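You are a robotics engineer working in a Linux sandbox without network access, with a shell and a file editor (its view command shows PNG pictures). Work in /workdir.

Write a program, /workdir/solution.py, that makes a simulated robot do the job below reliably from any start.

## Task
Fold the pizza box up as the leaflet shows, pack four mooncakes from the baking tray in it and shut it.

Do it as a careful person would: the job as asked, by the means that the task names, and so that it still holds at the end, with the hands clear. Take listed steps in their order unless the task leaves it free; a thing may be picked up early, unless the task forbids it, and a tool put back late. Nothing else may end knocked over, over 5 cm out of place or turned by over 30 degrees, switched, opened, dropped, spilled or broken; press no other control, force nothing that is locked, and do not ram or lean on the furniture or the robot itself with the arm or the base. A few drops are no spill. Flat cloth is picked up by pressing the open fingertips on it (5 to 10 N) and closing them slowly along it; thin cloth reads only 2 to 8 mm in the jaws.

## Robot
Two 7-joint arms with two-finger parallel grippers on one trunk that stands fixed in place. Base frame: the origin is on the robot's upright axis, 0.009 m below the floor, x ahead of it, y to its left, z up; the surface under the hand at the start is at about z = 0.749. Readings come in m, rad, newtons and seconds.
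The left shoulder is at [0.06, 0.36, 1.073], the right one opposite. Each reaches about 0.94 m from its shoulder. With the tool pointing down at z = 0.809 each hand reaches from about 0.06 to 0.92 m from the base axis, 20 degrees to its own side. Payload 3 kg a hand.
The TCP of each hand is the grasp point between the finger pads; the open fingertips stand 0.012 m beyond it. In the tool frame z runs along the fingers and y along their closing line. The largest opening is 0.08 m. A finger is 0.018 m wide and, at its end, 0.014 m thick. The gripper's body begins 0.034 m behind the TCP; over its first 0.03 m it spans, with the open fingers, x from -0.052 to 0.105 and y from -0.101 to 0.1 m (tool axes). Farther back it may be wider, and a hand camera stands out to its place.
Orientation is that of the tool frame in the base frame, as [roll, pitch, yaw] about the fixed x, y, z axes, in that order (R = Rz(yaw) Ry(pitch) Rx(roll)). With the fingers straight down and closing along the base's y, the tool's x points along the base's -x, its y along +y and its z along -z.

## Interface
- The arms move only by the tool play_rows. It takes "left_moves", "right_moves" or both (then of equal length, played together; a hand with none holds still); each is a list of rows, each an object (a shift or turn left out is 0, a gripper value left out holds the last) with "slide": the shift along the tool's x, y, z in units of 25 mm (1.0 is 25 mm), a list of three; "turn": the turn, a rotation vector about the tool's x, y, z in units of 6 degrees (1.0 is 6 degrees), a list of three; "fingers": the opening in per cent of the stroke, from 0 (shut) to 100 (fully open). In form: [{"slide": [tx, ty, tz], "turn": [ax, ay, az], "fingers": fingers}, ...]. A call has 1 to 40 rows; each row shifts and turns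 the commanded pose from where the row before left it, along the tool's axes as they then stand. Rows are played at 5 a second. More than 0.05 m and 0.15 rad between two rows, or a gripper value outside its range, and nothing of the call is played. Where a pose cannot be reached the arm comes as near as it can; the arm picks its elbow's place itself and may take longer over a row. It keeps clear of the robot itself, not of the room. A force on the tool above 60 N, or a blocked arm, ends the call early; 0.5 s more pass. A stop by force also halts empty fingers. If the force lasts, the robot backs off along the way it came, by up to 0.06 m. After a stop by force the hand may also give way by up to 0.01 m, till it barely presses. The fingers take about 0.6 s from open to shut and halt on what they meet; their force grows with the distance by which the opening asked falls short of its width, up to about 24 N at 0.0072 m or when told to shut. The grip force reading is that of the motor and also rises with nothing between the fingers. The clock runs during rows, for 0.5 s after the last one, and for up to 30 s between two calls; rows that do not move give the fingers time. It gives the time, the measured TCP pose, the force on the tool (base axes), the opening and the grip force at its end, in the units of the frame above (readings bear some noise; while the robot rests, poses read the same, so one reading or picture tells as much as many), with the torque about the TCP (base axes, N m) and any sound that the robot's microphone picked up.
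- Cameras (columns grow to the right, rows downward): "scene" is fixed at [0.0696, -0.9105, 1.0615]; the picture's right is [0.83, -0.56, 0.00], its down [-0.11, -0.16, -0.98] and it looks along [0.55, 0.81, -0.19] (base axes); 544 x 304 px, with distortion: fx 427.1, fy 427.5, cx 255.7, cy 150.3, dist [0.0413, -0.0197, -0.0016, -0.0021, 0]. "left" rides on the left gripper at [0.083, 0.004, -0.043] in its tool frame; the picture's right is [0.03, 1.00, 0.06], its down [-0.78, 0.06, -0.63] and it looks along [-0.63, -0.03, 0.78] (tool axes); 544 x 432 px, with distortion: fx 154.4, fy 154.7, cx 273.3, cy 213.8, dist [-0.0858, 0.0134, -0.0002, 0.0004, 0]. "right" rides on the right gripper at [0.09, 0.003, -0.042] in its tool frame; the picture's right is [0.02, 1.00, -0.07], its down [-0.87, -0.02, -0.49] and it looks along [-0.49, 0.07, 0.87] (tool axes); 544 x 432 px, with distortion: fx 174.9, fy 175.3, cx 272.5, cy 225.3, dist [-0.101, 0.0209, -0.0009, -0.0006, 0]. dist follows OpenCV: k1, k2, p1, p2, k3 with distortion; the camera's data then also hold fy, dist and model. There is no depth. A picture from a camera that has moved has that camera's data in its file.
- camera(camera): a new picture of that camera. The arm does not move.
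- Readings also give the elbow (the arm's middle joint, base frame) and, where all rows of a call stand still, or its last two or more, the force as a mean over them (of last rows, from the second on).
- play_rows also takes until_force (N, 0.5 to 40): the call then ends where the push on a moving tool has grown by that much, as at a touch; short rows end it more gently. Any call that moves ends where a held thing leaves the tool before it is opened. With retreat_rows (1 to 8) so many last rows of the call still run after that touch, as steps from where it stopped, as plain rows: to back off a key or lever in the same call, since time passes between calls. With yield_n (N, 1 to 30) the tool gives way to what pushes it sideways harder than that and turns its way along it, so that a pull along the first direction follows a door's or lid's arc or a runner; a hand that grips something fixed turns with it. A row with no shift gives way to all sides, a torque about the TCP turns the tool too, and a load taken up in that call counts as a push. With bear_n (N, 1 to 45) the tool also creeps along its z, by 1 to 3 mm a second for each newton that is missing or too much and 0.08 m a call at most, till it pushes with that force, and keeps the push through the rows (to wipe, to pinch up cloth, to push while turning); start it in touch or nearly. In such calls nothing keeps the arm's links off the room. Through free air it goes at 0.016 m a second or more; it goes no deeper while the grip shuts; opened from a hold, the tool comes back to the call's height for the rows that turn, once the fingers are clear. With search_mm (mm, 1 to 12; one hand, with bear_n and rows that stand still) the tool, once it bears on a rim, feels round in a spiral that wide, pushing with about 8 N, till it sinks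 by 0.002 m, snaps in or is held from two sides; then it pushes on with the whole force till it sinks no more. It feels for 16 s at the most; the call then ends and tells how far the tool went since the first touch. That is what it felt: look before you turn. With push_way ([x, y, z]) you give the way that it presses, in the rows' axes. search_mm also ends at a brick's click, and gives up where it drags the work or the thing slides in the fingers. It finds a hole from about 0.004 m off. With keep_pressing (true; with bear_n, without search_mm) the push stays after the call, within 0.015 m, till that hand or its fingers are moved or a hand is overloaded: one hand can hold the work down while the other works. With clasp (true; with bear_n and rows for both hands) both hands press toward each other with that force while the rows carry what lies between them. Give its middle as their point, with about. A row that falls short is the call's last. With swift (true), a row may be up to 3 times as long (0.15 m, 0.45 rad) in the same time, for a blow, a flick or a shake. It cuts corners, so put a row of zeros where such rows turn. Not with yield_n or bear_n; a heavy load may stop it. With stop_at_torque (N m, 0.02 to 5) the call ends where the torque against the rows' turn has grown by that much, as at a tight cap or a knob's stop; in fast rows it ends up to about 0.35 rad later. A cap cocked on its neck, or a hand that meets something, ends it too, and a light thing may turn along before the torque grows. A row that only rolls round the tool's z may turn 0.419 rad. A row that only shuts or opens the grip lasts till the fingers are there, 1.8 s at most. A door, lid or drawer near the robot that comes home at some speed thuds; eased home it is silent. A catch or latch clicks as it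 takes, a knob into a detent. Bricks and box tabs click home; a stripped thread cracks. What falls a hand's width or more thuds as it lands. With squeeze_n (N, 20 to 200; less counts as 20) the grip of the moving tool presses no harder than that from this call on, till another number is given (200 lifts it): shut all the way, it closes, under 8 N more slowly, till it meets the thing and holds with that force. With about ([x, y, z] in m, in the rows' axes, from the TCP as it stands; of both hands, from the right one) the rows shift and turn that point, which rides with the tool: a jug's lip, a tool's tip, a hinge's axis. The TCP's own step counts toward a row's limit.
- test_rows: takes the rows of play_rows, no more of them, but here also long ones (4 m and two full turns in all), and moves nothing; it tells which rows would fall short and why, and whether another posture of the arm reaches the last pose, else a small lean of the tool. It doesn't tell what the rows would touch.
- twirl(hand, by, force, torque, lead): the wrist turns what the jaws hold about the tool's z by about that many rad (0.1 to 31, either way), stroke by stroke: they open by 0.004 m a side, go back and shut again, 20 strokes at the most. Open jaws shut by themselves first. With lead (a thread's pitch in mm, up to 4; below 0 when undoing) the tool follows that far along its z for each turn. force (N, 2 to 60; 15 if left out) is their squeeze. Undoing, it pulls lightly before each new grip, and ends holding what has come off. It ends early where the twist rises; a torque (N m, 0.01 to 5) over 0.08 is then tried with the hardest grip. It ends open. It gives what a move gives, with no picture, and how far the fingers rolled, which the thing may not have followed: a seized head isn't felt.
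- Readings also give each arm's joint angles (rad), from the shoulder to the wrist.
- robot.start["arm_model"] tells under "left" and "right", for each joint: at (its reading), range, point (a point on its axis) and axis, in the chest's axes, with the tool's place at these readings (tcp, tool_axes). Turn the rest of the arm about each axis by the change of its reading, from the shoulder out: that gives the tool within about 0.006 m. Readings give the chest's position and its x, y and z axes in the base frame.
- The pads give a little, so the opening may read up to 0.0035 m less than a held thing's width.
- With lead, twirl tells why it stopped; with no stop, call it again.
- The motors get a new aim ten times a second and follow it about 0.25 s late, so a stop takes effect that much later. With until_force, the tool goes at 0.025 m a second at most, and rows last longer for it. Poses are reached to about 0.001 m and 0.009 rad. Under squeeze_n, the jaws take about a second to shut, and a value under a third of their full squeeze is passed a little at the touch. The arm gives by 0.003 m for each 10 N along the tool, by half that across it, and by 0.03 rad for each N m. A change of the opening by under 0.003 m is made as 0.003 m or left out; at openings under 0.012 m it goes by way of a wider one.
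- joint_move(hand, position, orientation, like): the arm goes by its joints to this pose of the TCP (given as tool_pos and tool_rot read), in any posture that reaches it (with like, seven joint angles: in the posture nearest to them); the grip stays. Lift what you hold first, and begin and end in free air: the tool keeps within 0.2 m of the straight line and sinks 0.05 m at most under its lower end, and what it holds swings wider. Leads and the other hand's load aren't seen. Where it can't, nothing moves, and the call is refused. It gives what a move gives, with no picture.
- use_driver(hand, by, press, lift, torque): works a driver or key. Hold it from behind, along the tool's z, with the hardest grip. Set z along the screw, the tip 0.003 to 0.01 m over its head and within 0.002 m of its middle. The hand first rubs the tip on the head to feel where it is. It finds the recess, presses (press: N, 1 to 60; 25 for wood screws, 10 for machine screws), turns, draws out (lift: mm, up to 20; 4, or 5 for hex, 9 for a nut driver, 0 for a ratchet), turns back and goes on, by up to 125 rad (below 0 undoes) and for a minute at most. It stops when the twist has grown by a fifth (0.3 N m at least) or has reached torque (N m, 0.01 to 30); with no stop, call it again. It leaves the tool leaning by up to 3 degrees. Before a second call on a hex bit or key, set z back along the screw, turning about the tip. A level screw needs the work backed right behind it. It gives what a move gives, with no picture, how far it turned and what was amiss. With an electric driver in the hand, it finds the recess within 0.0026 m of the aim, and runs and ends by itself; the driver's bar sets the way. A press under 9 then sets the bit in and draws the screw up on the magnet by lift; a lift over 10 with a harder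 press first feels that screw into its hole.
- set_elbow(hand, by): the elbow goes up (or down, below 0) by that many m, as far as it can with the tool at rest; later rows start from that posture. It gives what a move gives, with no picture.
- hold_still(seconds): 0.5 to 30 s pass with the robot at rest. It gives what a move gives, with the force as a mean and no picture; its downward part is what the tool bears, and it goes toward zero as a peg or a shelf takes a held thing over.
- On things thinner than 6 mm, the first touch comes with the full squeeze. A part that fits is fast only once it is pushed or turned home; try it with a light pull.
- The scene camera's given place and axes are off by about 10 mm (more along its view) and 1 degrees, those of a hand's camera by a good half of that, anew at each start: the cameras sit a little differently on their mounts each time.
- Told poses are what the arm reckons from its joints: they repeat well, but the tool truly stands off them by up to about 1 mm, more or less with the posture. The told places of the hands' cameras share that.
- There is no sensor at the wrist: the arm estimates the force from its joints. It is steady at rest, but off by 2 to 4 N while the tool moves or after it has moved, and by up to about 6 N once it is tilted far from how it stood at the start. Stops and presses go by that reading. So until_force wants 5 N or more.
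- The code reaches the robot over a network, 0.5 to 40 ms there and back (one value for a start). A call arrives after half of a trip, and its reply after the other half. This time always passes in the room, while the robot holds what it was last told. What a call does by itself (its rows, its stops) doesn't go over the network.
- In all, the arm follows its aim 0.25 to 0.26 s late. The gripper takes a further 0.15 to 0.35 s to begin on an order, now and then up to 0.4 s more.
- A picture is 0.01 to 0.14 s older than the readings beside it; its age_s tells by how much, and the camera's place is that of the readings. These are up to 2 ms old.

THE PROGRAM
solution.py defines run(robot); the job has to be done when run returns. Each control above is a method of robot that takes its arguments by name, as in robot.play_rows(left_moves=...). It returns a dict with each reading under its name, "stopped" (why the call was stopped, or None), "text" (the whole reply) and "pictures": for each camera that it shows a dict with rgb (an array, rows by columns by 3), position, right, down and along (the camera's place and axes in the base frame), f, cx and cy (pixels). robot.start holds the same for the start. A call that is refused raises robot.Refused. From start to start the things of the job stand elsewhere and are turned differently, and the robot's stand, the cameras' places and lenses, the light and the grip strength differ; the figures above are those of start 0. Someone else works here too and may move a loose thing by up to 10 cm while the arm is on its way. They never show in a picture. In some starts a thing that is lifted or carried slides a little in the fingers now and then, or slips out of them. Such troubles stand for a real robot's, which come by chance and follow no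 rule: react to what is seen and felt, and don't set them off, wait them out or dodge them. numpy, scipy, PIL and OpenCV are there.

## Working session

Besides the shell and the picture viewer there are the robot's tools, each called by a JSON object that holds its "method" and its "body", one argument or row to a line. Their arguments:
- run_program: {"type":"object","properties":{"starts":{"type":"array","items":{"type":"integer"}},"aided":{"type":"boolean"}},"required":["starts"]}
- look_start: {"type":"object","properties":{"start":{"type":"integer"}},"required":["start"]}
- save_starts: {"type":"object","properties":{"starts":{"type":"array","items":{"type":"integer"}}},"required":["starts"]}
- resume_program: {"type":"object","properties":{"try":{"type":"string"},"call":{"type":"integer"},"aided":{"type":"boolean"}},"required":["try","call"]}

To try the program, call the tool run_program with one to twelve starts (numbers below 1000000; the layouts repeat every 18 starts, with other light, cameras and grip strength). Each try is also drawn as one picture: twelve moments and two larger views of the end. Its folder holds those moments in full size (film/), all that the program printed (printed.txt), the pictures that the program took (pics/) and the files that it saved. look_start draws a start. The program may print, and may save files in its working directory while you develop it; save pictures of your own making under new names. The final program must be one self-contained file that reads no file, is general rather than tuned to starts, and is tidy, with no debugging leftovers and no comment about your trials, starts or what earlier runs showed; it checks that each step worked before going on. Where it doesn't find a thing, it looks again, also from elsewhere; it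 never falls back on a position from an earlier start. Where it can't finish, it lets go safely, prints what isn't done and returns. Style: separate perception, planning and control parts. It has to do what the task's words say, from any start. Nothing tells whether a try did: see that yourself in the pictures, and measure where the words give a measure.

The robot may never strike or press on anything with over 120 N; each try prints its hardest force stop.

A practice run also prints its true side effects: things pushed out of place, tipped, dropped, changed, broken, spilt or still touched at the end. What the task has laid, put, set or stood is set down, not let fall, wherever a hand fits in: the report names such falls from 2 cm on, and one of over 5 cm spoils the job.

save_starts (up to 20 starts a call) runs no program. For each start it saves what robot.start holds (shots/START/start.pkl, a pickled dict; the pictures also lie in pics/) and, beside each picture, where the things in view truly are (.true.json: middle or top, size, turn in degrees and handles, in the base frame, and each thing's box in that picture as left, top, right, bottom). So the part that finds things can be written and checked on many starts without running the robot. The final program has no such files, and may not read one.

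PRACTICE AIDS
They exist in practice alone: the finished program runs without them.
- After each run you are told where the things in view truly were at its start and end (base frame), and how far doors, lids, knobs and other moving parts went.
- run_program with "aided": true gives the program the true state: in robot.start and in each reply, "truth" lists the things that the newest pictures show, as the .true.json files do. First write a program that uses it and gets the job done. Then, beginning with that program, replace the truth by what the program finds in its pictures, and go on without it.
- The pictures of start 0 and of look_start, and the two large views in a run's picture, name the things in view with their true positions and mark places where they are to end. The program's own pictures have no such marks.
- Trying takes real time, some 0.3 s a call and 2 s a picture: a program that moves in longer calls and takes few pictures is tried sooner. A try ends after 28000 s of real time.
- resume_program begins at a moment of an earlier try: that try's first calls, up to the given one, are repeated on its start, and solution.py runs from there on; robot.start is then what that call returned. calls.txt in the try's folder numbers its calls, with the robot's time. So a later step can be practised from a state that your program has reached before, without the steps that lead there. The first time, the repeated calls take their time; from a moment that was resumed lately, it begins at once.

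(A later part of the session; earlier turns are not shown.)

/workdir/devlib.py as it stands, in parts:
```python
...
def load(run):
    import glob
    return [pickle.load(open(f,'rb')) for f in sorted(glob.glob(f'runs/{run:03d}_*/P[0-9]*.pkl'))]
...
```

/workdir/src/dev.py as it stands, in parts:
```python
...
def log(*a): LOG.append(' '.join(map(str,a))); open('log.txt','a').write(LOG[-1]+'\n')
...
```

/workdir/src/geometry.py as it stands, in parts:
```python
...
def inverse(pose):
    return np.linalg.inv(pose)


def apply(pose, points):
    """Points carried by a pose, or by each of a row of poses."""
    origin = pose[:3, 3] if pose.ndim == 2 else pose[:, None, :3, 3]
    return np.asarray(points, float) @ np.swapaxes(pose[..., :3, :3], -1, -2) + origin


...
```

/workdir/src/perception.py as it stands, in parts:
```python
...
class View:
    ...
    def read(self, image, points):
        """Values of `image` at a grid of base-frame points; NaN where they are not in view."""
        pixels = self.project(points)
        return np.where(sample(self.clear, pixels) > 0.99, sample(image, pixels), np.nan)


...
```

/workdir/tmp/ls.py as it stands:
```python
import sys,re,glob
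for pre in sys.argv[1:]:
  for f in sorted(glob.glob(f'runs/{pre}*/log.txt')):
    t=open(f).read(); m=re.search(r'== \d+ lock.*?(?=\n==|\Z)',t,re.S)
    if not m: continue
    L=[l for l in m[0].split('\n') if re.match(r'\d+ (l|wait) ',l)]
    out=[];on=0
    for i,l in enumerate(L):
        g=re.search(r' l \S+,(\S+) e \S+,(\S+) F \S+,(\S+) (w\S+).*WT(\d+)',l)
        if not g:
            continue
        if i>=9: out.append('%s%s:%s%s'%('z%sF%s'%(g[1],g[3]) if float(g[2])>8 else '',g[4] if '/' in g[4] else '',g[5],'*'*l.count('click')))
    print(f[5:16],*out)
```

{"method": "run_program", "body": {
  "starts": [208,210,211,212,213,214,215,216,217],
  "aided": true
}}

```text
start 208: the program ran to its end; ended at 803 s after 467 calls; force stops 0; side effects: none; picture: runs/106_start208/film.png
truly, at the start (base frame, m): pizza box middle [0.597, -0.179, 0.741], turned 175.0 degrees; mooncake middle [0.666, 0.221, 0.755], turned 49.0 degrees; pizza box inside top [0.597, -0.181, 0.742], turned 175.0 degrees; mooncake middle [0.743, 0.187, 0.755], turned 116.0 degrees; mooncake middle [0.758, 0.088, 0.755], turned 94.0 degrees; mooncake middle [0.641, 0.136, 0.755], turned -82.0 degrees; baking tray middle [0.711, 0.154, 0.746], turned 74.0 degrees; pizza box left side middle [0.703, -0.188, 0.741], turned to 0.0 degrees (shut 90.0, open 0.0); pizza box back wall middle [0.588, -0.289, 0.741], turned to -0.0 degrees (shut 90.0, open 0.0); pizza box front wall middle [0.606, -0.069, 0.741], turned to -0.0 degrees (shut 90.0, open 0.0); pizza box right side middle [0.492, -0.17, 0.741], turned to 0.0 degrees (shut 90.0, open 0.0); pizza box left back ear middle [0.693, -0.297, 0.741], turned to 0.0 degrees (shut 90.0, open 0.0); pizza box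 wall top middle [0.609, -0.041, 0.741], turned to -0.0 degrees (shut 90.0, open 0.0); pizza box left front ear middle [0.712, -0.076, 0.741], turned to -0.0 degrees (shut 90.0, open 0.0); pizza box right back ear middle [0.483, -0.28, 0.741], turned to 0.0 degrees (shut 90.0, open 0.0); pizza box right front ear middle [0.501, -0.058, 0.741], turned to -0.0 degrees (shut 90.0, open 0.0)
truly, at the end (base frame, m): pizza box inside top [0.497, -0.23, 0.742], turned -172.0 degrees; pizza box wall top middle [0.485, -0.146, 0.789], turned to 84.1 degrees (shut 90.0, open 0.0); pizza box lid middle [0.498, -0.235, 0.786], turned to 94.8 degrees (shut 90.0, open 0.0); pizza box right lid wing middle [0.423, -0.244, 0.767], turned to 95.2 degrees (shut 90.0, open 0.0); pizza box inner wall middle [0.485, -0.15, 0.766], turned to 95.0 degrees (shut 90.0, open 0.0); pizza box right side middle [0.416, -0.24, 0.765], turned to 90.6 degrees (shut 90.0, open 0.0); pizza box front wall middle [0.484, -0.143, 0.765], turned to 89.4 degrees (shut 90.0, open 0.0); pizza box lid flap middle [0.486, -0.154, 0.763], turned to 84.9 degrees (shut 90.0, open 0.0); pizza box back wall middle [0.509, -0.315, 0.765], turned to 87.5 degrees (shut 90.0, open 0.0); pizza box right back ear middle [0.455, -0.319, 0.765], turned to 89.5 degrees (shut 90.0, open 0.0); pizza box left side middle [0.578, -0.217, 0.765], turned to 89.6 degrees (shut 90.0, open 0.0); box leaflet middle [0.902, -0.214, 0.872], turned -104.0 degrees
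truly, parts that move: pizza box left side turns from 90 (shut) to 0 (open) degrees: 0 at the start, 0 to 99.3 on the way, 89.6 at the end; pizza box back wall turns from 90 (shut) to 0 (open) degrees: -0 at the start, -0.5 to 90.5 on the way, 87.5 at the end; pizza box front wall turns from 90 (shut) to 0 (open) degrees: -0 at the start, -0 to 90.9 on the way, 89.4 at the end; pizza box right side turns from 90 (shut) to 0 (open) degrees: 0 at the start, 0 to 139.3 on the way, 90.6 at the end; pizza box left back ear turns from 90 (shut) to 0 (open) degrees: 0 at the start, 0 to 156.6 on the way, 89.7 at the end; pizza box wall top turns from 90 (shut) to 0 (open) degrees: -0 at the start, -0 to 90.4 on the way, 84.1 at the end; pizza box left front ear turns from 90 (shut) to 0 (open) degrees: -0 at the start, -0 to 138.2 on the way, 89.6 at the end; pizza box right back ear turns from 90 (shut) to 0 (open) degrees: 0 at the start, -6.8 to 157.7 on the way, 89.5 at the end
done 467 LOOK 1.00 #1,1,1 y-0 BW=86(88) LID=92(95)

start 210: the program ran to its end; ended at 766 s after 440 calls; force stops 0; side effects: none; picture: runs/106_start210/film.png
truly, at the start (base frame, m): pizza box middle [0.549, -0.17, 0.736], turned -159.0 degrees; mooncake middle [0.648, 0.081, 0.749], turned -164.0 degrees; pizza box inside top [0.549, -0.171, 0.738], turned -159.0 degrees; mooncake middle [0.596, 0.189, 0.749], turned 63.0 degrees; mooncake middle [0.697, 0.206, 0.749], turned 19.0 degrees; mooncake middle [0.559, 0.13, 0.749], turned 106.0 degrees; pizza box back wall middle [0.589, -0.273, 0.736], turned to -0.0 degrees (shut 90.0, open 0.0); baking tray middle [0.632, 0.159, 0.741], turned 164.0 degrees; pizza box right back ear middle [0.491, -0.311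, 0.736], turned to 0.0 degrees (shut 90.0, open 0.0); pizza box right side middle [0.45, -0.208, 0.736], turned to 0.0 degrees (shut 90.0, open 0.0); pizza box lid middle [0.627, -0.371, 0.736], turned to 0.0 degrees (shut 90.0, open 0.0); pizza box right lid wing middle [0.54, -0.409, 0.736], turned to 0.0 degrees (shut 90.0, open 0.0); pizza box left back ear middle [0.687, -0.234, 0.736], turned to 0.0 degrees (shut 90.0, open 0.0); pizza box left side middle [0.647, -0.131, 0.736], turned to 0.0 degrees (shut 90.0, open 0.0); pizza box left lid wing middle [0.718, -0.339, 0.736], turned to 0.0 degrees (shut 90.0, open 0.0); pizza box front wall middle [0.508, -0.067, 0.736], turned to -0.0 degrees (shut 90.0, open 0.0)
truly, at the end (base frame, m): pizza box middle [0.506, -0.214, 0.736], turned -176.0 degrees; pizza box wall top middle [0.501, -0.131, 0.784], turned to 89.5 degrees (shut 90.0, open 0.0); pizza box lid middle [0.507, -0.221, 0.781], turned to 94.5 degrees (shut 90.0, open 0.0); pizza box right lid wing middle [0.431, -0.224, 0.763], turned to 95.5 degrees (shut 90.0, open 0.0); pizza box right side middle [0.425, -0.22, 0.76], turned to 90.6 degrees (shut 90.0, open 0.0); pizza box inner wall middle [0.501, -0.135, 0.761], turned to 89.6 degrees (shut 90.0, open 0.0); pizza box lid flap middle [0.502, -0.139, 0.759], turned to 85.1 degrees (shut 90.0, open 0.0); pizza box front wall middle [0.501, -0.128, 0.76], turned to 89.4 degrees (shut 90.0, open 0.0); pizza box back wall middle [0.512, -0.302, 0.76], turned to 87.5 degrees (shut 90.0, open 0.0); pizza box left side middle [0.588, -0.209, 0.76], turned to 89.5 degrees (shut 90.0, open 0.0); baking tray middle [0.632, 0.159, 0.741], turned 164.0 degrees
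truly, parts that move: pizza box back wall turns from 90 (shut) to 0 (open) degrees: -0 at the start, -0.6 to 90.5 on the way, 87.5 at the end; pizza box right back ear turns from 90 (shut) to 0 (open) degrees: 0 at the start, -7.1 to 159.6 on the way, 89.5 at the end; pizza box right side turns from 90 (shut) to 0 (open) degrees: 0 at the start, 0 to 139.5 on the way, 90.6 at the end; pizza box lid turns from 90 (shut) to 0 (open) degrees: 0 at the start, -6.1 to 94.5 on the way, 94.5 at the end; pizza box right lid wing turns from 90 (shut) to 0 (open) degrees: 0 at the start, 0 to 161 on the way, 95.5 at the end; pizza box left back ear turns from 90 (shut) to 0 (open) degrees: 0 at the start, 0 to 157.6 on the way, 89.5 at the end; pizza box left side turns from 90 (shut) to 0 (open) degrees: 0 at the start, 0 to 98.7 on the way, 89.5 at the end; pizza box left lid wing turns from 90 (shut) to 0 (open) degrees: 0 at the start, 0 to 160.8 on the way, 95.2 at the end
done 440 LOOK 1.00 #0,-1,0 y0 BW=86(88) LID=92(94)

start 211: the program ran to its end; ended at 898 s after 525 calls; force stops 0; side effects: none; picture: runs/106_start211/film.png
truly, at the start (base frame, m): pizza box middle [0.489, -0.173, 0.746], turned 174.0 degrees; mooncake middle [0.572, 0.177, 0.759], turned -54.0 degrees; pizza box inside top [0.488, -0.175, 0.747], turned 174.0 degrees; mooncake middle [0.525, 0.083, 0.759], turned -26.0 degrees; mooncake middle [0.614, 0.039, 0.759], turned -72.0 degrees; mooncake middle [0.623, 0.116, 0.759], turned -98.0 degrees; baking tray middle [0.586, 0.112, 0.751], turned -20.0 degrees; pizza box left side middle [0.594, -0.185, 0.746], turned to 0.0 degrees (shut 90.0, open 0.0); pizza box inner wall middle [0.507, -0.009, 0.746],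 turned to 0.0 degrees (shut 90.0, open 0.0); pizza box back wall middle [0.476, -0.283, 0.746], turned to -0.0 degrees (shut 90.0, open 0.0); pizza box left back ear middle [0.581, -0.294, 0.746], turned to 0.0 degrees (shut 90.0, open 0.0); pizza box wall top middle [0.504, -0.036, 0.746], turned to -0.0 degrees (shut 90.0, open 0.0); pizza box front wall middle [0.501, -0.063, 0.746], turned to -0.0 degrees (shut 90.0, open 0.0); pizza box left front ear middle [0.606, -0.073, 0.746], turned to -0.0 degrees (shut 90.0, open 0.0); pizza box right side middle [0.384, -0.161, 0.746], turned to 0.0 degrees (shut 90.0, open 0.0); pizza box right front ear middle [0.396, -0.05, 0.746], turned to -0.0 degrees (shut 90.0, open 0.0)
truly, at the end (base frame, m): pizza box middle [0.482, -0.239, 0.746], turned -169.0 degrees; pizza box wall top middle [0.466, -0.157, 0.794], turned to 88.1 degrees (shut 90.0, open 0.0); pizza box lid middle [0.483, -0.245, 0.791], turned to 93.5 degrees (shut 90.0, open 0.0); pizza box right lid wing middle [0.409, -0.257, 0.773], turned to 96.0 degrees (shut 90.0, open 0.0); pizza box right side middle [0.402, -0.255, 0.77], turned to 90.6 degrees (shut 90.0, open 0.0); pizza box lid flap middle [0.467, -0.165, 0.769], turned to 86.4 degrees (shut 90.0, open 0.0); pizza box front wall middle [0.465, -0.154, 0.77], turned to 89.4 degrees (shut 90.0, open 0.0); pizza box back wall middle [0.498, -0.325, 0.77], turned to 88.4 degrees (shut 90.0, open 0.0); pizza box left side middle [0.562, -0.224, 0.77], turned to 89.4 degrees (shut 90.0, open 0.0); box leaflet middle [0.848, -0.337, 0.877], turned -111.0 degrees; baking tray middle [0.586, 0.112, 0.751], turned -20.0 degrees
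truly, parts that move: pizza box left side turns from 90 (shut) to 0 (open) degrees: 0 at the start, -0.1 to 98.5 on the way, 89.4 at the end; pizza box inner wall turns from 90 (shut) to 0 (open) degrees: 0 at the start, 0 to 110.9 on the way, 91 at the end; pizza box back wall turns from 90 (shut) to 0 (open) degrees: -0 at the start, -0.6 to 90.5 on the way, 88.4 at the end; pizza box left back ear turns from 90 (shut) to 0 (open) degrees: 0 at the start, 0 to 158 on the way, 89.5 at the end; pizza box wall top turns from 90 (shut) to 0 (open) degrees: -0 at the start, -0 to 92.5 on the way, 88.1 at the end; pizza box front wall turns from 90 (shut) to 0 (open) degrees: -0 at the start, -0 to 90.8 on the way, 89.4 at the end; pizza box left front ear turns from 90 (shut) to 0 (open) degrees: -0 at the start, -0 to 140.5 on the way, 89.6 at the end; pizza box right side turns from 90 (shut) to 0 (open) degrees: 0 at the start, 0 to 138.4 on the way, 90.6 at the end
done 525 LOOK 1.00 #0,0,1 y0 BW=88(88) LID=93(94)

start 212: the program ran to its end; ended at 873 s after 498 calls; force stops 0; side effects: none; picture: runs/106_start212/film.png
truly, at the start (base frame, m): pizza box middle [0.641, -0.21, 0.741], turned 149.0 degrees; mooncake middle [0.538, 0.224, 0.755], turned -105.0 degrees; pizza box inside top [0.64, -0.212, 0.743], turned 149.0 degrees; mooncake middle [0.621, 0.114, 0.755], turned -56.0 degrees; mooncake middle [0.654, 0.172, 0.755], turned 60.0 degrees; mooncake middle [0.545, 0.114, 0.755], turned -53.0 degrees; pizza box back wall middle [0.584, -0.305, 0.741], turned to -0.0 degrees (shut 90.0, open 0.0); pizza box right back ear middle [0.494, -0.25, 0.741], turned to 0.0 degrees (shut 90.0, open 0.0); pizza box right side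 middle [0.55, -0.156, 0.741], turned to 0.0 degrees (shut 90.0, open 0.0); pizza box left back ear middle [0.674, -0.359, 0.741], turned to 0.0 degrees (shut 90.0, open 0.0); pizza box lid middle [0.529, -0.396, 0.741], turned to 0.0 degrees (shut 90.0, open 0.0); pizza box left side middle [0.731, -0.265, 0.741], turned to 0.0 degrees (shut 90.0, open 0.0); pizza box right lid wing middle [0.446, -0.349, 0.741], turned to 0.0 degrees (shut 90.0, open 0.0); pizza box front wall middle [0.698, -0.116, 0.741], turned to -0.0 degrees (shut 90.0, open 0.0); pizza box left lid wing middle [0.609, -0.448, 0.741], turned to 0.0 degrees (shut 90.0, open 0.0); baking tray middle [0.589, 0.157, 0.745], turned -106.0 degrees
truly, at the end (base frame, m): pizza box middle [0.554, -0.182, 0.741], turned -174.0 degrees; pizza box wall top middle [0.546, -0.099, 0.789], turned to 88.0 degrees (shut 90.0, open 0.0); pizza box lid middle [0.555, -0.189, 0.787], turned to 93.9 degrees (shut 90.0, open 0.0); pizza box right lid wing middle [0.48, -0.195, 0.768], turned to 93.9 degrees (shut 90.0, open 0.0); pizza box right side middle [0.474, -0.191, 0.765], turned to 91.5 degrees (shut 90.0, open 0.0); pizza box lid flap middle [0.546, -0.107, 0.766], turned to 85.8 degrees (shut 90.0, open 0.0); pizza box inner wall middle [0.546, -0.103, 0.766], turned to 91.1 degrees (shut 90.0, open 0.0); pizza box front wall middle [0.545, -0.096, 0.765], turned to 89.4 degrees (shut 90.0, open 0.0); pizza box back wall middle [0.564, -0.269, 0.765], turned to 87.5 degrees (shut 90.0, open 0.0); pizza box left lid wing middle [0.63, -0.178, 0.768], turned to 93.3 degrees (shut 90.0, open 0.0); pizza box left side middle [0.636, -0.174, 0.765], turned to 89.4 degrees (shut 90.0, open 0.0); baking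 tray middle [0.589, 0.157, 0.745], turned -106.0 degrees
truly, parts that move: pizza box back wall turns from 90 (shut) to 0 (open) degrees: -0 at the start, -0.3 to 90.5 on the way, 87.5 at the end; pizza box right back ear turns from 90 (shut) to 0 (open) degrees: 0 at the start, -4.3 to 157 on the way, 89.5 at the end; pizza box right side turns from 90 (shut) to 0 (open) degrees: 0 at the start, 0 to 138 on the way, 91.5 at the end; pizza box left back ear turns from 90 (shut) to 0 (open) degrees: 0 at the start, 0 to 156 on the way, 89.5 at the end; pizza box lid turns from 90 (shut) to 0 (open) degrees: 0 at the start, -5.4 to 93.9 on the way, 93.9 at the end; pizza box left side turns from 90 (shut) to 0 (open) degrees: 0 at the start, 0 to 97.3 on the way, 89.4 at the end; pizza box right lid wing turns from 90 (shut) to 0 (open) degrees: 0 at the start, 0 to 158.4 on the way, 93.9 at the end; pizza box front wall turns from 90 (shut) to 0 (open) degrees: -0 at the start, -0 to 90.7 on the way, 89.4 at the end
done 498 LOOK 0.98 #-0,-0,1 y-0 BW=86(88) LID=93(94)

start 213: the program ran to its end; ended at 770 s after 441 calls; force stops 0; side effects: none; picture: runs/106_start213/film.png
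truly, at the start (base frame, m): pizza box middle [0.459, -0.28, 0.74], turned 167.0 degrees; mooncake middle [0.383, 0.006, 0.754], turned 45.0 degrees; pizza box inside top [0.458, -0.281, 0.742], turned 167.0 degrees; mooncake middle [0.483, 0.022, 0.754], turned -43.0 degrees; mooncake middle [0.364, 0.099, 0.754], turned 12.0 degrees; mooncake middle [0.438, 0.097, 0.754], turned 51.0 degrees; pizza box front wall middle [0.484, -0.172, 0.74], turned to -0.0 degrees (shut 90.0, open 0.0); pizza box right side middle [0.356, -0.255, 0.74], turned to 0.0 degrees (shut 90.0, open 0.0); pizza box wall top middle [0.49, -0.145, 0.74], turned to -0.0 degrees (shut 90.0, open 0.0); pizza box left side middle [0.562, -0.304, 0.74], turned to 0.0 degrees (shut 90.0, open 0.0); pizza box right front ear middle [0.382, -0.146, 0.74], turned to -0.0 degrees (shut 90.0, open 0.0); pizza box back wall middle [0.433, -0.387, 0.74], turned to -0.0 degrees (shut 90.0, open 0.0); pizza box inner wall middle [0.496, -0.119, 0.74], turned to 0.0 degrees (shut 90.0, open 0.0); pizza box left front ear middle [0.587, -0.194, 0.74], turned to -0.0 degrees (shut 90.0, open 0.0); pizza box right back ear middle [0.331, -0.363, 0.74], turned to 0.0 degrees (shut 90.0, open 0.0); pizza box left back ear middle [0.536, -0.411, 0.74], turned to 0.0 degrees (shut 90.0, open 0.0)
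truly, at the end (base frame, m): pizza box middle [0.52, -0.205, 0.74], turned 164.0 degrees; pizza box wall top middle [0.543, -0.124, 0.788], turned to 89.0 degrees (shut 90.0, open 0.0); pizza box lid middle [0.518, -0.211, 0.787], turned to 93.5 degrees (shut 90.0, open 0.0); pizza box right lid wing middle [0.446, -0.188, 0.768], turned to 93.4 degrees (shut 90.0, open 0.0); pizza box lid flap middle [0.541, -0.132, 0.766], turned to 86.2 degrees (shut 90.0, open 0.0); pizza box right side middle [0.442, -0.182, 0.764], turned to 90.5 degrees (shut 90.0, open 0.0); pizza box front wall middle [0.544, -0.121, 0.764], turned to 89.4 degrees (shut 90.0, open 0.0); pizza box back wall middle [0.496, -0.289, 0.764], turned to 87.4 degrees (shut 90.0, open 0.0); pizza box left side middle [0.599, -0.227, 0.764], turned to 89.4 degrees (shut 90.0, open 0.0); baking tray middle [0.426, 0.062, 0.745], turned 100.0 degrees; box leaflet middle [0.832, -0.152, 0.871], turned -76.0 degrees
truly, parts that move: pizza box front wall turns from 90 (shut) to 0 (open) degrees: -0 at the start, -0 to 90.6 on the way, 89.4 at the end; pizza box right side turns from 90 (shut) to 0 (open) degrees: 0 at the start, 0 to 138.6 on the way, 90.5 at the end; pizza box wall top turns from 90 (shut) to 0 (open) degrees: -0 at the start, -0 to 96.4 on the way, 89 at the end; pizza box left side turns from 90 (shut) to 0 (open) degrees: 0 at the start, 0 to 98.6 on the way, 89.4 at the end; pizza box right front ear turns from 90 (shut) to 0 (open) degrees: -0 at the start, -5.7 to 140.3 on the way, 89.6 at the end; pizza box back wall turns from 90 (shut) to 0 (open) degrees: -0 at the start, -0.2 to 90.5 on the way, 87.4 at the end; pizza box inner wall turns from 90 (shut) to 0 (open) degrees: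 0 at the start, 0 to 106.7 on the way, 90.1 at the end; pizza box left front ear turns from 90 (shut) to 0 (open) degrees: -0 at the start, -0 to 139.7 on the way, 89.6 at the end
done 441 LOOK 1.00 #2,-1,1 y-0 BW=87(87) LID=92(94)

start 214: the program ran to its end; ended at 765 s after 454 calls; force stops 0; side effects: none; picture: runs/106_start214/film.png
truly, at the start (base frame, m): pizza box middle [0.491, -0.081, 0.75], turned 171.0 degrees; mooncake middle [0.617, 0.208, 0.764], turned 54.0 degrees; pizza box inside top [0.49, -0.083, 0.751], turned 171.0 degrees; mooncake middle [0.537, 0.237, 0.764], turned -169.0 degrees; mooncake middle [0.64, 0.281, 0.764], turned 94.0 degrees; mooncake middle [0.565, 0.328, 0.764], turned -151.0 degrees; baking tray middle [0.586, 0.26, 0.754], turned 59.0 degrees; pizza box left side middle [0.595, -0.097, 0.75], turned to 0.0 degrees (shut 90.0, open 0.0); pizza box left back ear middle [0.578, -0.206, 0.75], turned to 0.0 degrees (shut 90.0, open 0.0); box leaflet middle [0.879, -0.048, 0.881], turned -89.0 degrees; pizza box left front ear middle [0.612, 0.014, 0.75], turned to -0.0 degrees (shut 90.0, open 0.0); pizza box back wall middle [0.474, -0.191, 0.75], turned to -0.0 degrees (shut 90.0, open 0.0); pizza box inner wall middle [0.516, 0.082, 0.75], turned to 0.0 degrees (shut 90.0, open 0.0); pizza box front wall middle [0.508, 0.028, 0.75], turned to -0.0 degrees (shut 90.0, open 0.0); pizza box left lid wing middle [0.552, -0.313, 0.75], turned to 0.0 degrees (shut 90.0, open 0.0); pizza box wall top middle [0.512, 0.055, 0.75], turned to -0.0 degrees (shut 90.0, open 0.0)
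truly, at the end (base frame, m): pizza box inside top [0.545, -0.191, 0.751], turned -169.0 degrees; pizza box wall top middle [0.529, -0.107, 0.798], turned to 89.8 degrees (shut 90.0, open 0.0); pizza box lid middle [0.546, -0.195, 0.796], turned to 93.0 degrees (shut 90.0, open 0.0); pizza box right lid wing middle [0.471, -0.207, 0.777], turned to 95.2 degrees (shut 90.0, open 0.0); pizza box right side middle [0.465, -0.204, 0.774], turned to 90.6 degrees (shut 90.0, open 0.0); pizza box lid flap middle [0.53, -0.115, 0.775], turned to 86.9 degrees (shut 90.0, open 0.0); pizza box inner wall middle [0.53, -0.111, 0.774], turned to 89.3 degrees (shut 90.0, open 0.0); pizza box front wall middle [0.528, -0.104, 0.774], turned to 89.4 degrees (shut 90.0, open 0.0); pizza box back wall middle [0.561, -0.275, 0.774], turned to 88.3 degrees (shut 90.0, open 0.0); pizza box right back ear middle [0.507, -0.281, 0.774], turned to 89.5 degrees (shut 90.0, open 0.0); pizza box left side middle [0.625, -0.174, 0.774], turned to 89.3 degrees (shut 90.0, open 0.0); box leaflet middle [0.879, -0.048, 0.881], turned -89.0 degrees; baking tray middle [0.586, 0.26, 0.754], turned 59.0 degrees
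truly, parts that move: pizza box left side turns from 90 (shut) to 0 (open) degrees: 0 at the start, 0 to 96.6 on the way, 89.3 at the end; pizza box left back ear turns from 90 (shut) to 0 (open) degrees: 0 at the start, 0 to 156.7 on the way, 89.5 at the end; pizza box left front ear turns from 90 (shut) to 0 (open) degrees: -0 at the start, -0 to 136.9 on the way, 89.6 at the end; pizza box back wall turns from 90 (shut) to 0 (open) degrees: -0 at the start, -0.3 to 90.5 on the way, 88.3 at the end; pizza box inner wall turns from 90 (shut) to 0 (open) degrees: 0 at the start, 0 to 100.5 on the way, 89.3 at the end; pizza box front wall turns from 90 (shut) to 0 (open) degrees: -0 at the start, -0 to 90.7 on the way, 89.4 at the end; pizza box left lid wing turns from 90 (shut) to 0 (open) degrees: 0 at the start, 0 to 158.2 on the way, 93.9 at the end; pizza box wall top turns from 90 (shut) to 0 (open) degrees: -0 at the start, -0 to 97.4 on the way, 89.8 at the end
done 454 LOOK 0.99 #0,-1,2 y-0 BW=86(88) LID=92(93)

start 215: the program ran to its end; ended at 776 s after 459 calls; force stops 0; side effects: none; picture: runs/106_start215/film.png
truly, at the start (base frame, m): pizza box middle [0.475, -0.211, 0.733], turned 158.0 degrees; mooncake middle [0.517, 0.1, 0.747], turned 127.0 degrees; pizza box inside top [0.475, -0.212, 0.735], turned 158.0 degrees; mooncake middle [0.599, 0.137, 0.747], turned 167.0 degrees; mooncake middle [0.475, 0.16, 0.747], turned -22.0 degrees; mooncake middle [0.553, 0.19, 0.747], turned 155.0 degrees; pizza box front wall middle [0.517, -0.108, 0.733], turned to -0.0 degrees (shut 90.0, open 0.0); pizza box wall top middle [0.527, -0.083, 0.733], turned to -0.0 degrees (shut 90.0, open 0.0); pizza box left front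 ear middle [0.615, -0.146, 0.733], turned to -0.0 degrees (shut 90.0, open 0.0); pizza box inner wall middle [0.537, -0.058, 0.733], turned to 0.0 degrees (shut 90.0, open 0.0); pizza box left side middle [0.573, -0.25, 0.733], turned to 0.0 degrees (shut 90.0, open 0.0); pizza box right front ear middle [0.42, -0.067, 0.733], turned to -0.0 degrees (shut 90.0, open 0.0); blue tray middle [0.536, 0.511, 0.752], turned -89.0 degrees; pizza box right side middle [0.377, -0.171, 0.733], turned to 0.0 degrees (shut 90.0, open 0.0); baking tray middle [0.529, 0.162, 0.738], turned -67.0 degrees; pizza box back wall middle [0.434, -0.314, 0.733], turned to -0.0 degrees (shut 90.0, open 0.0)
truly, at the end (base frame, m): pizza box middle [0.496, -0.224, 0.733], turned -166.0 degrees; pizza box wall top middle [0.476, -0.143, 0.781], turned to 88.6 degrees (shut 90.0, open 0.0); pizza box lid middle [0.498, -0.231, 0.779], turned to 93.9 degrees (shut 90.0, open 0.0); pizza box right lid wing middle [0.424, -0.246, 0.761], turned to 95.1 degrees (shut 90.0, open 0.0); pizza box lid flap middle [0.478, -0.151, 0.758], turned to 85.8 degrees (shut 90.0, open 0.0); pizza box right side middle [0.417, -0.243, 0.757], turned to 89.9 degrees (shut 90.0, open 0.0); pizza box inner wall middle [0.477, -0.146, 0.758], turned to 90.5 degrees (shut 90.0, open 0.0); pizza box front wall middle [0.475, -0.139, 0.757], turned to 89.4 degrees (shut 90.0, open 0.0); pizza box back wall middle [0.517, -0.309, 0.757], turned to 87.5 degrees (shut 90.0, open 0.0); pizza box right back ear middle [0.463, -0.318, 0.757], turned to 89.4 degrees (shut 90.0, open 0.0); pizza box left side middle [0.575, -0.204, 0.757], turned to 89.4 degrees (shut 90.0, open 0.0); baking tray middle [0.529, 0.162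, 0.738], turned -67.0 degrees; box leaflet middle [0.865, -0.121, 0.864], turned -88.0 degrees
truly, parts that move: pizza box front wall turns from 90 (shut) to 0 (open) degrees: -0 at the start, -0 to 90.6 on the way, 89.4 at the end; pizza box wall top turns from 90 (shut) to 0 (open) degrees: -0 at the start, -0 to 97.3 on the way, 88.6 at the end; pizza box left front ear turns from 90 (shut) to 0 (open) degrees: -0 at the start, -0 to 139.6 on the way, 89.6 at the end; pizza box inner wall turns from 90 (shut) to 0 (open) degrees: 0 at the start, 0 to 104.3 on the way, 90.5 at the end; pizza box left side turns from 90 (shut) to 0 (open) degrees: 0 at the start, 0 to 97.2 on the way, 89.4 at the end; pizza box right front ear turns from 90 (shut) to 0 (open) degrees: -0 at the start, -6.7 to 136.1 on the way, 89.6 at the end; pizza box right side turns from 90 (shut) to 0 (open) degrees: 0 at the start, 0 to 139.4 on the way, 89.9 at the end; pizza box back wall turns from 90 (shut) to 0 (open) degrees: -0 at the start, -0.3 to 90.5 on the way, 87.5 at the end
done 459 LOOK 1.00 #-0,0,1 y-0 BW=86(88) LID=92(94)

start 216: the program ran to its end; ended at 789 s after 482 calls; force stops 0; side effects: none; picture: runs/106_start216/film.png
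truly, at the start (base frame, m): pizza box middle [0.562, -0.139, 0.75], turned -159.0 degrees; mooncake middle [0.57, 0.201, 0.764], turned 138.0 degrees; pizza box inside top [0.562, -0.141, 0.752], turned -159.0 degrees; mooncake middle [0.432, 0.214, 0.764], turned 69.0 degrees; mooncake middle [0.504, 0.127, 0.764], turned -104.0 degrees; mooncake middle [0.47, 0.26, 0.764], turned -56.0 degrees; pizza box left side middle [0.661, -0.102, 0.75], turned to 0.0 degrees (shut 90.0, open 0.0); pizza box left back ear middle [0.699, -0.205, 0.75], turned to 0.0 degrees (shut 90.0, open 0.0); box leaflet middle [0.809, -0.042, 0.882], turned -80.0 degrees; pizza box back wall middle [0.601, -0.243, 0.75], turned to -0.0 degrees (shut 90.0, open 0.0); pizza box left front ear middle [0.621, 0.003, 0.75], turned to -0.0 degrees (shut 90.0, open 0.0); pizza box left lid wing middle [0.729, -0.311, 0.75], turned to 0.0 degrees (shut 90.0, open 0.0); pizza box front wall middle [0.523, -0.035, 0.75], turned to -0.0 degrees (shut 90.0, open 0.0); pizza box lid middle [0.638, -0.342, 0.75], turned to 0.0 degrees (shut 90.0, open 0.0); pizza box right side middle [0.463, -0.176, 0.75], turned to 0.0 degrees (shut 90.0, open 0.0); pizza box right back ear middle [0.502, -0.279, 0.75], turned to 0.0 degrees (shut 90.0, open 0.0)
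truly, at the end (base frame, m): pizza box wall top middle [0.516, -0.116, 0.799], turned to 88.5 degrees (shut 90.0, open 0.0); pizza box lid middle [0.534, -0.205, 0.796], turned to 94.1 degrees (shut 90.0, open 0.0); pizza box right lid wing middle [0.46, -0.217, 0.777], turned to 95.0 degrees (shut 90.0, open 0.0); pizza box right side middle [0.453, -0.214, 0.775], turned to 90.7 degrees (shut 90.0, open 0.0); pizza box inner wall middle [0.517, -0.12, 0.775], turned to 90.7 degrees (shut 90.0, open 0.0); pizza box lid flap middle [0.518, -0.124, 0.773], turned to 85.7 degrees (shut 90.0, open 0.0); pizza box front wall middle [0.516, -0.113, 0.775], turned to 89.4 degrees (shut 90.0, open 0.0); pizza box back wall middle [0.55, -0.284, 0.775], turned to 87.9 degrees (shut 90.0, open 0.0); pizza box left side middle [0.613, -0.182, 0.775], turned to 89.5 degrees (shut 90.0, open 0.0); box leaflet middle [0.809, -0.042, 0.882], turned -80.0 degrees; baking tray middle [0.503, 0.195, 0.755], turned 46.0 degrees
truly, parts that move: pizza box left side turns from 90 (shut) to 0 (open) degrees: 0 at the start, 0 to 99.8 on the way, 89.5 at the end; pizza box left back ear turns from 90 (shut) to 0 (open) degrees: 0 at the start, 0 to 157.3 on the way, 89.4 at the end; pizza box back wall turns from 90 (shut) to 0 (open) degrees: -0 at the start, -0.5 to 90.5 on the way, 87.9 at the end; pizza box left front ear turns from 90 (shut) to 0 (open) degrees: -0 at the start, -0 to 133.9 on the way, 89.6 at the end; pizza box left lid wing turns from 90 (shut) to 0 (open) degrees: 0 at the start, 0 to 160.4 on the way, 95.2 at the end; pizza box front wall turns from 90 (shut) to 0 (open) degrees: -0 at the start, -0 to 90.6 on the way, 89.4 at the end; pizza box lid turns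 from 90 (shut) to 0 (open) degrees: 0 at the start, -4.8 to 94.1 on the way, 94.1 at the end; pizza box right side turns from 90 (shut) to 0 (open) degrees: 0 at the start, 0 to 139.3 on the way, 90.7 at the end
done 482 LOOK 1.00 #2,2,0 y-1 BW=86(88) LID=93(94)

start 217: the program ran to its end; ended at 777 s after 460 calls; force stops 0; side effects: none; picture: runs/106_start217/film.png
truly, at the start (base frame, m): pizza box middle [0.492, -0.052, 0.736], turned -160.0 degrees; mooncake middle [0.471, 0.386, 0.75], turned -133.0 degrees; pizza box inside top [0.492, -0.053, 0.737], turned -160.0 degrees; mooncake middle [0.488, 0.298, 0.75], turned -169.0 degrees; mooncake middle [0.416, 0.323, 0.75], turned -77.0 degrees; mooncake middle [0.53, 0.36, 0.75], turned 72.0 degrees; baking tray middle [0.484, 0.347, 0.741], turned -116.0 degrees; pizza box left side middle [0.591, -0.015, 0.736], turned to 0.0 degrees (shut 90.0, open 0.0); pizza box front wall middle [0.454, 0.053, 0.736], turned to -0.0 degrees (shut 90.0, open 0.0); pizza box back wall middle [0.53, -0.156, 0.736], turned to -0.0 degrees (shut 90.0, open 0.0); pizza box left front ear middle [0.552, 0.09, 0.736], turned to -0.0 degrees (shut 90.0, open 0.0); pizza box left back ear middle [0.628, -0.119, 0.736], turned to 0.0 degrees (shut 90.0, open 0.0); pizza box wall top middle [0.444, 0.078, 0.736], turned to -0.0 degrees (shut 90.0, open 0.0); pizza box right side middle [0.392, -0.088, 0.736], turned to 0.0 degrees (shut 90.0, open 0.0); pizza box inner wall middle [0.435, 0.104, 0.736], turned to 0.0 degrees (shut 90.0, open 0.0); pizza box right front ear middle [0.354, 0.018, 0.736], turned to -0.0 degrees (shut 90.0, open 0.0)
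truly, at the end (base frame, m): pizza box wall top middle [0.544, -0.068, 0.784], turned to 88.8 degrees (shut 90.0, open 0.0); pizza box lid middle [0.563, -0.157, 0.781], turned to 94.3 degrees (shut 90.0, open 0.0); pizza box right lid wing middle [0.488, -0.17, 0.763], turned to 94.0 degrees (shut 90.0, open 0.0); pizza box right side middle [0.482, -0.166, 0.76], turned to 91.1 degrees (shut 90.0, open 0.0); pizza box inner wall middle [0.545, -0.072, 0.76], turned to 90.3 degrees (shut 90.0, open 0.0); pizza box lid flap middle [0.546, -0.076, 0.759], turned to 85.3 degrees (shut 90.0, open 0.0); pizza box front wall middle [0.544, -0.065, 0.76], turned to 89.4 degrees (shut 90.0, open 0.0); pizza box back wall middle [0.579, -0.236, 0.76], turned to 87.5 degrees (shut 90.0, open 0.0); pizza box left side middle [0.641, -0.134, 0.76], turned to 89.5 degrees (shut 90.0, open 0.0); box leaflet middle [0.793, 0.057, 0.867], turned -76.0 degrees
truly, parts that move: pizza box left side turns from 90 (shut) to 0 (open) degrees: 0 at the start, 0 to 99.3 on the way, 89.5 at the end; pizza box front wall turns from 90 (shut) to 0 (open) degrees: -0 at the start, -0 to 90.6 on the way, 89.4 at the end; pizza box back wall turns from 90 (shut) to 0 (open) degrees: -0 at the start, -0.5 to 90.5 on the way, 87.5 at the end; pizza box left front ear turns from 90 (shut) to 0 (open) degrees: -0 at the start, -0 to 136.9 on the way, 89.6 at the end; pizza box left back ear turns from 90 (shut) to 0 (open) degrees: 0 at the start, 0 to 157 on the way, 89.5 at the end; pizza box wall top turns from 90 (shut) to 0 (open) degrees: -0 at the start, -0 to 96.2 on the way, 88.8 at the end; pizza box right side turns from 90 (shut) to 0 (open) degrees: 0 at the start, 0 to 139 on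 the way, 91.1 at the end; pizza box inner wall turns from 90 (shut) to 0 (open) degrees: 0 at the start, 0 to 106 on the way, 90.3 at the end
done 460 LOOK 1.00 #1,0,1 y0 BW=87(88) LID=92(94)
```

```bash
cd /workdir && for d in runs/106_*; do echo -n "${d#*start}: "; grep "^==" $d/log.txt | sed 's/\[.*//' | awk '{if(NR>1)printf "%d ",$NF-p; p=$NF}'; echo -n " packed $(grep -c PACKED $d/log.txt) cakes $(grep -c CAKES $d/log.txt) "; grep -h "MISSED" $d/log.txt | tr '\n' ';'; echo; done; python3 tmp/ls.py 106 | cut -c1-330
```

```text
208: 53 40 18 12 17 47 23 15 12 20 19 16 149 20  packed 5 cakes 9 
210: 53 40 18 12 18 30 22 15 12 20 19 16 140 19  packed 5 cakes 9 
211: 55 59 18 12 17 67 23 15 11 21 19 15 166 21  packed 6 cakes 12 MISSED the fingers missed the near side;
212: 53 90 18 12 17 47 22 15 12 20 19 16 133 18  packed 5 cakes 9 MISSED the fingers missed the near side;MISSED the blank was moved;
213: 60 40 18 12 17 32 22 15 12 20 19 17 135 17  packed 5 cakes 9 
214: 55 41 18 12 18 33 22 15 12 20 19 16 147 20  packed 5 cakes 9 
215: 53 42 18 12 17 31 23 15 12 20 19 16 153 22  packed 5 cakes 9 
216: 55 60 18 12 17 30 23 15 12 20 19 16 159 20  packed 5 cakes 11 
217: 54 42 18 12 17 32 23 15 13 21 19 15 154 19  packed 5 cakes 9 
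106_start20 w9.0/38.3:56 w19.1/1.2:45 w14.8/2.4:47 w20.3/1.1:46 w10.5/8.9:54 z7F32w10.1/7.2:69 z5F26:89** z5F23:89 z5F24w9.4/37.6:90 z5F2:89 :89 w9.4/37.9:88 :87 :87 :87 w9.7/3.5:87 z5F32w10.1/4.3:89 z5F1:88 z5F26:89 z5F28w9.4/37.9:90 z5F1:89 :89 w9.4/38.2:89 w9.4/38.0:89
106_start21 w9.0/57.9:73 :77 :78 :79 w9.6/5.5:81** z4F26w9.9/6.9:89 z5F-1:90 z4F22:90 z4F21w9.3/58.0:91 z4F-0:90 :90 w9.3/57.9:90 w9.3/58.1:90
106_start21 w20.5/20.9:84 w9.4/21.4:69 w9.4/20.7:69 w19.8/1.0:70 w16.2/0.8:71 w20.5/1.1:71 w12.2/9.9:70 z7F33w11.5/7.4:70 z7F32:70 z7F28:70 z7F28w11.2/21.3:70 z7F28:69 :70 w9.4/20.7:70 :70 :70 :70 w9.4/8.1:70 z7F32w11.2/4.2:70 z7F-1:70 z7F26:69 z7F26w10.4/21.2:70 z5F20:89** :89 w9.4/20.7:89 :87 :87 :87 w10.1/2.6:87 z5F28w11.2/4.
106_start21 w9.0/50.5:72 w19.2/1.2:73 w14.6/1.6:72 w18.9/1.1:73 w10.2/2.7:70 z7F30w10.9/4.5:70 z7F29:70 z7F28:70 z7F25w9.0/51.3:73 z5F21:91** :91 w9.3/51.0:91 :89 :89 :89 w9.6/4.4:89 z5F28w9.6/5.2:90 z5F-0:89 z5F24:89 z5F25w9.3/51.2:91 z5F0:90 :90 w9.3/51.0:90 w9.3/50.9:90
106_start21 w20.9/45.3:84 w9.2/45.9:74 w9.2/45.6:74 :77 :78 :78 w9.7/3.6:80** z5F28w9.9/5.0:89 z5F1:89 z5F23:89 z5F21w9.2/46.2:91 z5F2:90 :90 w9.4/46.4:90 w9.4/45.9:90
106_start21 w17.4/49.1:77 w9.3/49.1:80** w9.3/49.1:80 :80 :80 :80 w9.6/3.9:81 z5F32w10.2/6.3:90 z6F2:90 z6F29:90 z5F29w9.3/49.1:92 z5F28:92 :92 w9.3/48.9:92 w9.3/48.7:92
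106_start21 w9.2/55.4:76 :78 :79 :79 w9.8/3.8:82** z4F30w10.0/5.4:90 z4F-0:90 z5F23:90 z4F23w9.2/55.4:91 z5F-1:91 :91 w9.2/56.3:91 w9.2/56.6:91
106_start21 w9.1/63.2:75 :75 :76 :76 w10.4/0.8:76 z3F32w9.6/7.4:89** z4F2:89 z4F26:89 z4F28w9.1/63.1:91 z4F1:90 :90 w9.3/63.4:90 w9.3/62.9:91
106_start21 w21.9/36.0:87 w9.1/36.2:74 w9.3/36.5:74 :78 :78 :78 w9.8/3.6:81** z4F29w9.9/4.1:90 z4F0:90 z4F27:90 z4F27w9.3/35.7:91 z4F0:90 :90 w9.4/36.3:91 w9.4/35.9:91
```

```bash
cd /workdir && for s in 211 212; do grep -B19 -A1 -m1 "MISSED" runs/106_start$s/log.txt | sed 's/ y-\?0 t0\(\.0\)\?//' | cut -c1-130; echo; done; ./lg 106_start213 1 2 130 | tail -19 | cut -c1-130
```

```text
75 LOOK 0.98 #-0,1,1 y0
76 l -150,-20,189 e 0.3,-0.0,-1.1 F 0,-1,-2 w80 #-0,1,1 
77 r 170,70,171 e -0.1,0.3,0.8 F -1,0,-1 w80 #-0,1,1 
80 LOOK 0.97 #1,1,1 y0
81 r 11,100,21 e 0.6,-0.2,-0.5 F -0,-1,-0 w80 #1,1,1 
82 l -10,-152,7 e 0.0,0.2,-0.2 F -1,-0,-2 w0 #1,1,1 
83 l -10,-152,0 e 0.0,0.0,0.0 F -0,0,0 w0 #1,1,1  stopped in row 6 (left hand): the force on the tool changed by as much as was as
84 l -10,-152,-0 e -0.0,0.1,2.4 F -2,-1,5 w0 #1,1,1 
85 l -10,-153,7 e 0.4,-0.2,-0.6 F -0,0,-2 w0 #1,1,1 
86 r 10,100,4 e -0.4,-0.5,11.5 F 7,-10,33 w80 #1,1,1 
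87 l -10,-152,-0 e 0.1,-14.1,-0.3 F -12,-30,8 w0 #1,1,1 
88 l -9,-74,134 e 0.6,-0.6,-0.5 F -1,1,-1 w0 #1,1,1 
89 wait #1,1,1 
90 l -10,-147,60 e -0.2,0.3,-0.5 F -0,1,-2 w0 #1,1,1 
91 l -50,-116,25 e 0.5,0.3,-0.7 F -1,1,1 w60 #1,1,1 
92 l -48,-81,70 e 0.1,-0.1,-0.2 F 0,1,-0 w60 #1,1,1 
93 l -48,-81,70 e 0.2,-0.4,-0.6 F 1,1,-0 w0 #1,1,1 
94 l -48,-81,70 e 0.1,-0.3,-0.6 F 0,1,-0 w44 #1,1,1 
95 l -60,-122,127 e 0.1,-1.0,-0.4 F 1,1,-2 w44 #1,1,1 
MISSED the fingers missed the near side
96 l -150,-22,190 e 0.1,-1.6,0.3 F 0,-1,-2 w80 #1,1,1 

70 r 155,120,130 e -0.9,-0.1,-0.2 F 2,0,-1 w0 #3,7,1 y-1 t0 
72 LOOK 0.98 #1,1,1 y-1
73 l -150,-19,190 e 0.3,0.5,-0.6 F -0,-1,-1 w80 #1,1,1 y-1 t0 
75 r 169,70,170 e -1.0,-0.3,-0.0 F 1,1,-3 w80 #1,1,1 y-1 t0 
78 LOOK 0.99 #1,-0,1 y-1
79 r 10,100,22 e -0.2,-0.5,0.2 F 0,1,-1 w80 #1,-0,1 y-1 t0 
80 l -10,-152,7 e -0.2,0.8,-0.1 F -1,-0,-1 w0 #1,-0,1 y-1 t0 
81 l -10,-152,-4 e -0.5,-0.1,0.3 F -1,-0,0 w0 #1,-0,1 y-1 t0 
82 l -10,-153,8 e -0.4,-0.4,0.3 F -0,0,-1 w0 #1,-0,1 y-1 t0 
83 r 9,102,4 e -1.3,1.8,11.5 F 2,-4,24 w80 #-0,3,1 y-1 t0 
84 l -10,-146,1 e -0.4,-8.7,0.5 F -9,-20,5 w0 #-0,3,1 y-1 t0 
85 l -10,-73,135 e -0.0,-0.0,0.2 F -0,-2,-1 w0 #-0,3,1 
86 wait #-0,3,1 
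87 l -10,-147,62 e -0.3,-0.3,0.7 F 1,-0,-2 w0 #-0,3,1 
88 l -50,-116,27 e 0.2,-0.5,1.0 F -0,-1,-1 w60 #-0,3,1 
89 l -48,-81,72 e 0.1,-0.4,0.9 F -0,-3,-0 w60 #-0,3,1 
90 l -48,-81,72 e -0.5,-0.2,1.1 F -1,-3,-0 w0 #-0,3,1 
91 l -48,-81,72 e -0.1,-0.5,1.0 F -0,-3,-0 w44 #-0,3,1 
92 l -61,-121,128 e -0.7,-0.6,0.6 F -0,-1,-1 w44 #-0,3,1 
MISSED the fingers missed the near side
93 l -160,-90,111 e 0.4,-0.5,0.8 F 0,-1,0 w0 #-0,3,1 

81 r 170,69,170 e -0.5,-1.3,0.1 F -2,2,1 w80 #0,0,1 
84 LOOK 0.99 #1,0,1 y0
85 r 10,100,21 e -0.3,-0.0,-0.1 F -1,2,-0 w80 #1,0,1 
86 l -10,-152,7 e -0.5,-0.0,0.2 F -0,1,1 w0 #1,0,1 
87 l -11,-153,-0 e 0.0,0.0,0.0 F -1,1,0 w0 #1,0,1  stopped in row 7 (left hand): the force on the tool changed by as much as was a
88 l -11,-153,-0 e -0.0,0.1,2.5 F -2,-0,5 w0 #1,0,1 
89 l -10,-153,7 e 0.4,-0.4,-0.2 F 0,-0,0 w0 #1,0,1 
90 r 9,101,4 e -1.2,0.9,11.5 F 3,-6,32 w79 #0,2,1 
91 l -9,-139,0 e 0.8,-1.9,0.3 F -1,-3,2 w0 #0,2,1 
92 l -9,-75,136 e 1.1,-2.0,1.2 F -2,-7,3 w0 #-0,24,56 t42 LS42 RS6 FW3 BW14
93 wait #-0,24,56 t42 LS42 RS6 FW3 BW14
94 l -10,-147,61 e 0.5,0.2,0.1 F -0,-1,0 w0 #-1,4,16 t11 LS11 FW2 BW2
95 l -49,-117,27 e 0.6,-0.8,0.7 F 1,-1,1 w60 #-1,4,16 t11 LS11 FW2 BW2
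96 l -46,-84,72 e 1.9,-2.9,1.2 F -0,-7,1 w60.0/2.0 #-0,7,26 t18 LS18 FW3 BW5
97 l -48,-78,71 e 0.2,2.5,0.7 F 2,4,0 w3 #0,9,29 t20 LS20 RS34 FW3 BW5
98 r 9,99,71 e -0.6,-0.7,-0.2 F -1,0,-1 w80 #-0,6,29 t19 LS19 RS34 BW4
99 l -48,-88,28 e 0.3,0.7,0.7 F -0,1,2 w3 #-1,2,6 t4 LS19 RS58
100 l -47,-88,20 e 1.4,0.7,1.2 F 1,-0,1 w3 #0,1,2 t1 LS19 RS63
== 2 raise the sides 100 [ 481.  -293.4 -106.2]
```

```bash
cd /workdir && cat > tmp/q.py <<'EOF'
from kin import *
import re
R=[]
for d in sorted(glob.glob('runs/*_start*')):
    if int(d[5:8])<96 or not os.path.exists(d+'/mark_1.pkl'): continue
    st=pickle.load(open(d+'/mark_1.pkl','rb')); edges=st['scene'][0]
    L=open(d+'/log.txt').read().split('\n'); look=None
    for i,l in enumerate(L):
        if l.startswith('== 2'): break
        if ' LOOK ' in l: look=int(l.split()[0])
        if re.match(r'\d+ r \d+,\d+,[2-5] e \S+,1[01]\.',l):
            p=pickle.load(open(f'{d}/P{look:03d}.pkl','rb')); F=p['box'][0]
            inl=apply(inverse(edges[0]),apply(F,[(-19,-138.4,0),(-1,-138.4,0),(-10,-129.6,0)]))[:,0]
            R.append((inl[:2].max(),d[5:],inl.round(),' '.join(L[i-2].split()[2:5]),'|',' '.join(L[i+1].split()[2:7]),'|',re.search(r'LS\d+|$',L[i+2])[0]))
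R.sort(key=lambda r:r[0])
for r in R[:16]: print(*r[1:])
print(len(R),[int(r[0]) for r in R[16:]])
EOF
./q -W ignore tmp/q.py
```

```text
101_start68 [-13. -13.  -4.] -10,-152,-4 e 0.3,0.2,0.2 | -9,-140,1 e 0.7,-2.4,0.8 F -3,-5,4 | LS42
106_start212 [-12. -12.  -3.] -10,-152,-5 e 0.2,0.0,-0.3 | -10,-141,-0 e 0.5,-3.3,-0.1 F -3,-6,3 | LS42
106_start212 [-7. -7.  2.] -10,-152,-4 e -0.5,-0.1,0.3 | -10,-146,1 e -0.4,-8.7,0.5 F -9,-20,5 | 
101_start65 [-7. -8.  2.] -10,-153,-6 e -0.1,-0.3,-0.8 | -9,-142,0 e 1.1,-4.4,-0.0 F -3,-12,5 | LS41
101_start67 [-7. -8.  1.] -9,-153,-4 e 0.7,-0.7,0.6 | -9,-141,2 e 1.1,-3.8,1.5 F -0,-6,4 | LS41
103_start78 [-5. -7.  3.] -9,-153,-4 e 0.8,-0.5,0.6 | -9,-141,1 e 0.6,-3.5,1.0 F -1,-4,1 | LS42
106_start211 [-0. -2.  8.] -10,-152,-0 e -0.0,0.1,2.4 | -10,-152,-0 e 0.1,-14.1,-0.3 F -12,-30,8 | 
106_start211 [-0. -2.  8.] -9,-152,-4 e 0.8,-0.0,0.5 | -9,-142,0 e 0.8,-4.5,0.1 F -2,-9,1 | LS42
106_start210 [ 5.  2. 12.] -10,-153,-0 e -0.0,0.2,2.4 | -9,-141,0 e 0.5,-3.6,0.3 F -0,-8,-1 | LS42
103_start74 [ 6.  2. 13.] -9,-150,-1 e 0.0,0.0,2.5 | -10,-141,-1 e -0.0,-3.2,0.3 F -3,-7,2 | LS42
102_start74 [ 8.  4. 14.] -9,-152,-1 e -0.0,0.1,2.5 | -9,-141,-0 e 0.9,-3.6,0.7 F -1,-7,1 | LS42
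101_start66 [ 8.  4. 15.] -10,-152,0 e 0.0,0.0,2.5 | -10,-142,2 e 0.1,-4.3,1.1 F -5,-10,3 | LS41
102_start76 [ 9.  6. 16.] -10,-152,0 e 0.0,0.0,2.4 | -9,-141,0 e 0.7,-3.3,0.3 F 0,-6,3 | LS42
102_start75 [20. 16. 26.] -10,-151,-0 e 0.0,0.0,2.4 | -10,-141,-0 e 0.5,-3.5,0.1 F -1,-6,3 | LS42
103_start75 [21. 16. 27.] -10,-151,-0 e 0.0,0.0,2.4 | -9,-140,-0 e 0.6,-2.8,0.2 F -1,-4,2 | LS42
106_start208 [23. 22. 32.] -9,-151,0 e 0.0,0.0,2.5 | -10,-140,1 e 0.2,-2.5,0.3 F -0,-7,2 | LS42
29 [26, 31, 37, 69, 69, 73, 76, 77, 87, 87, 94, 103, 108]
```

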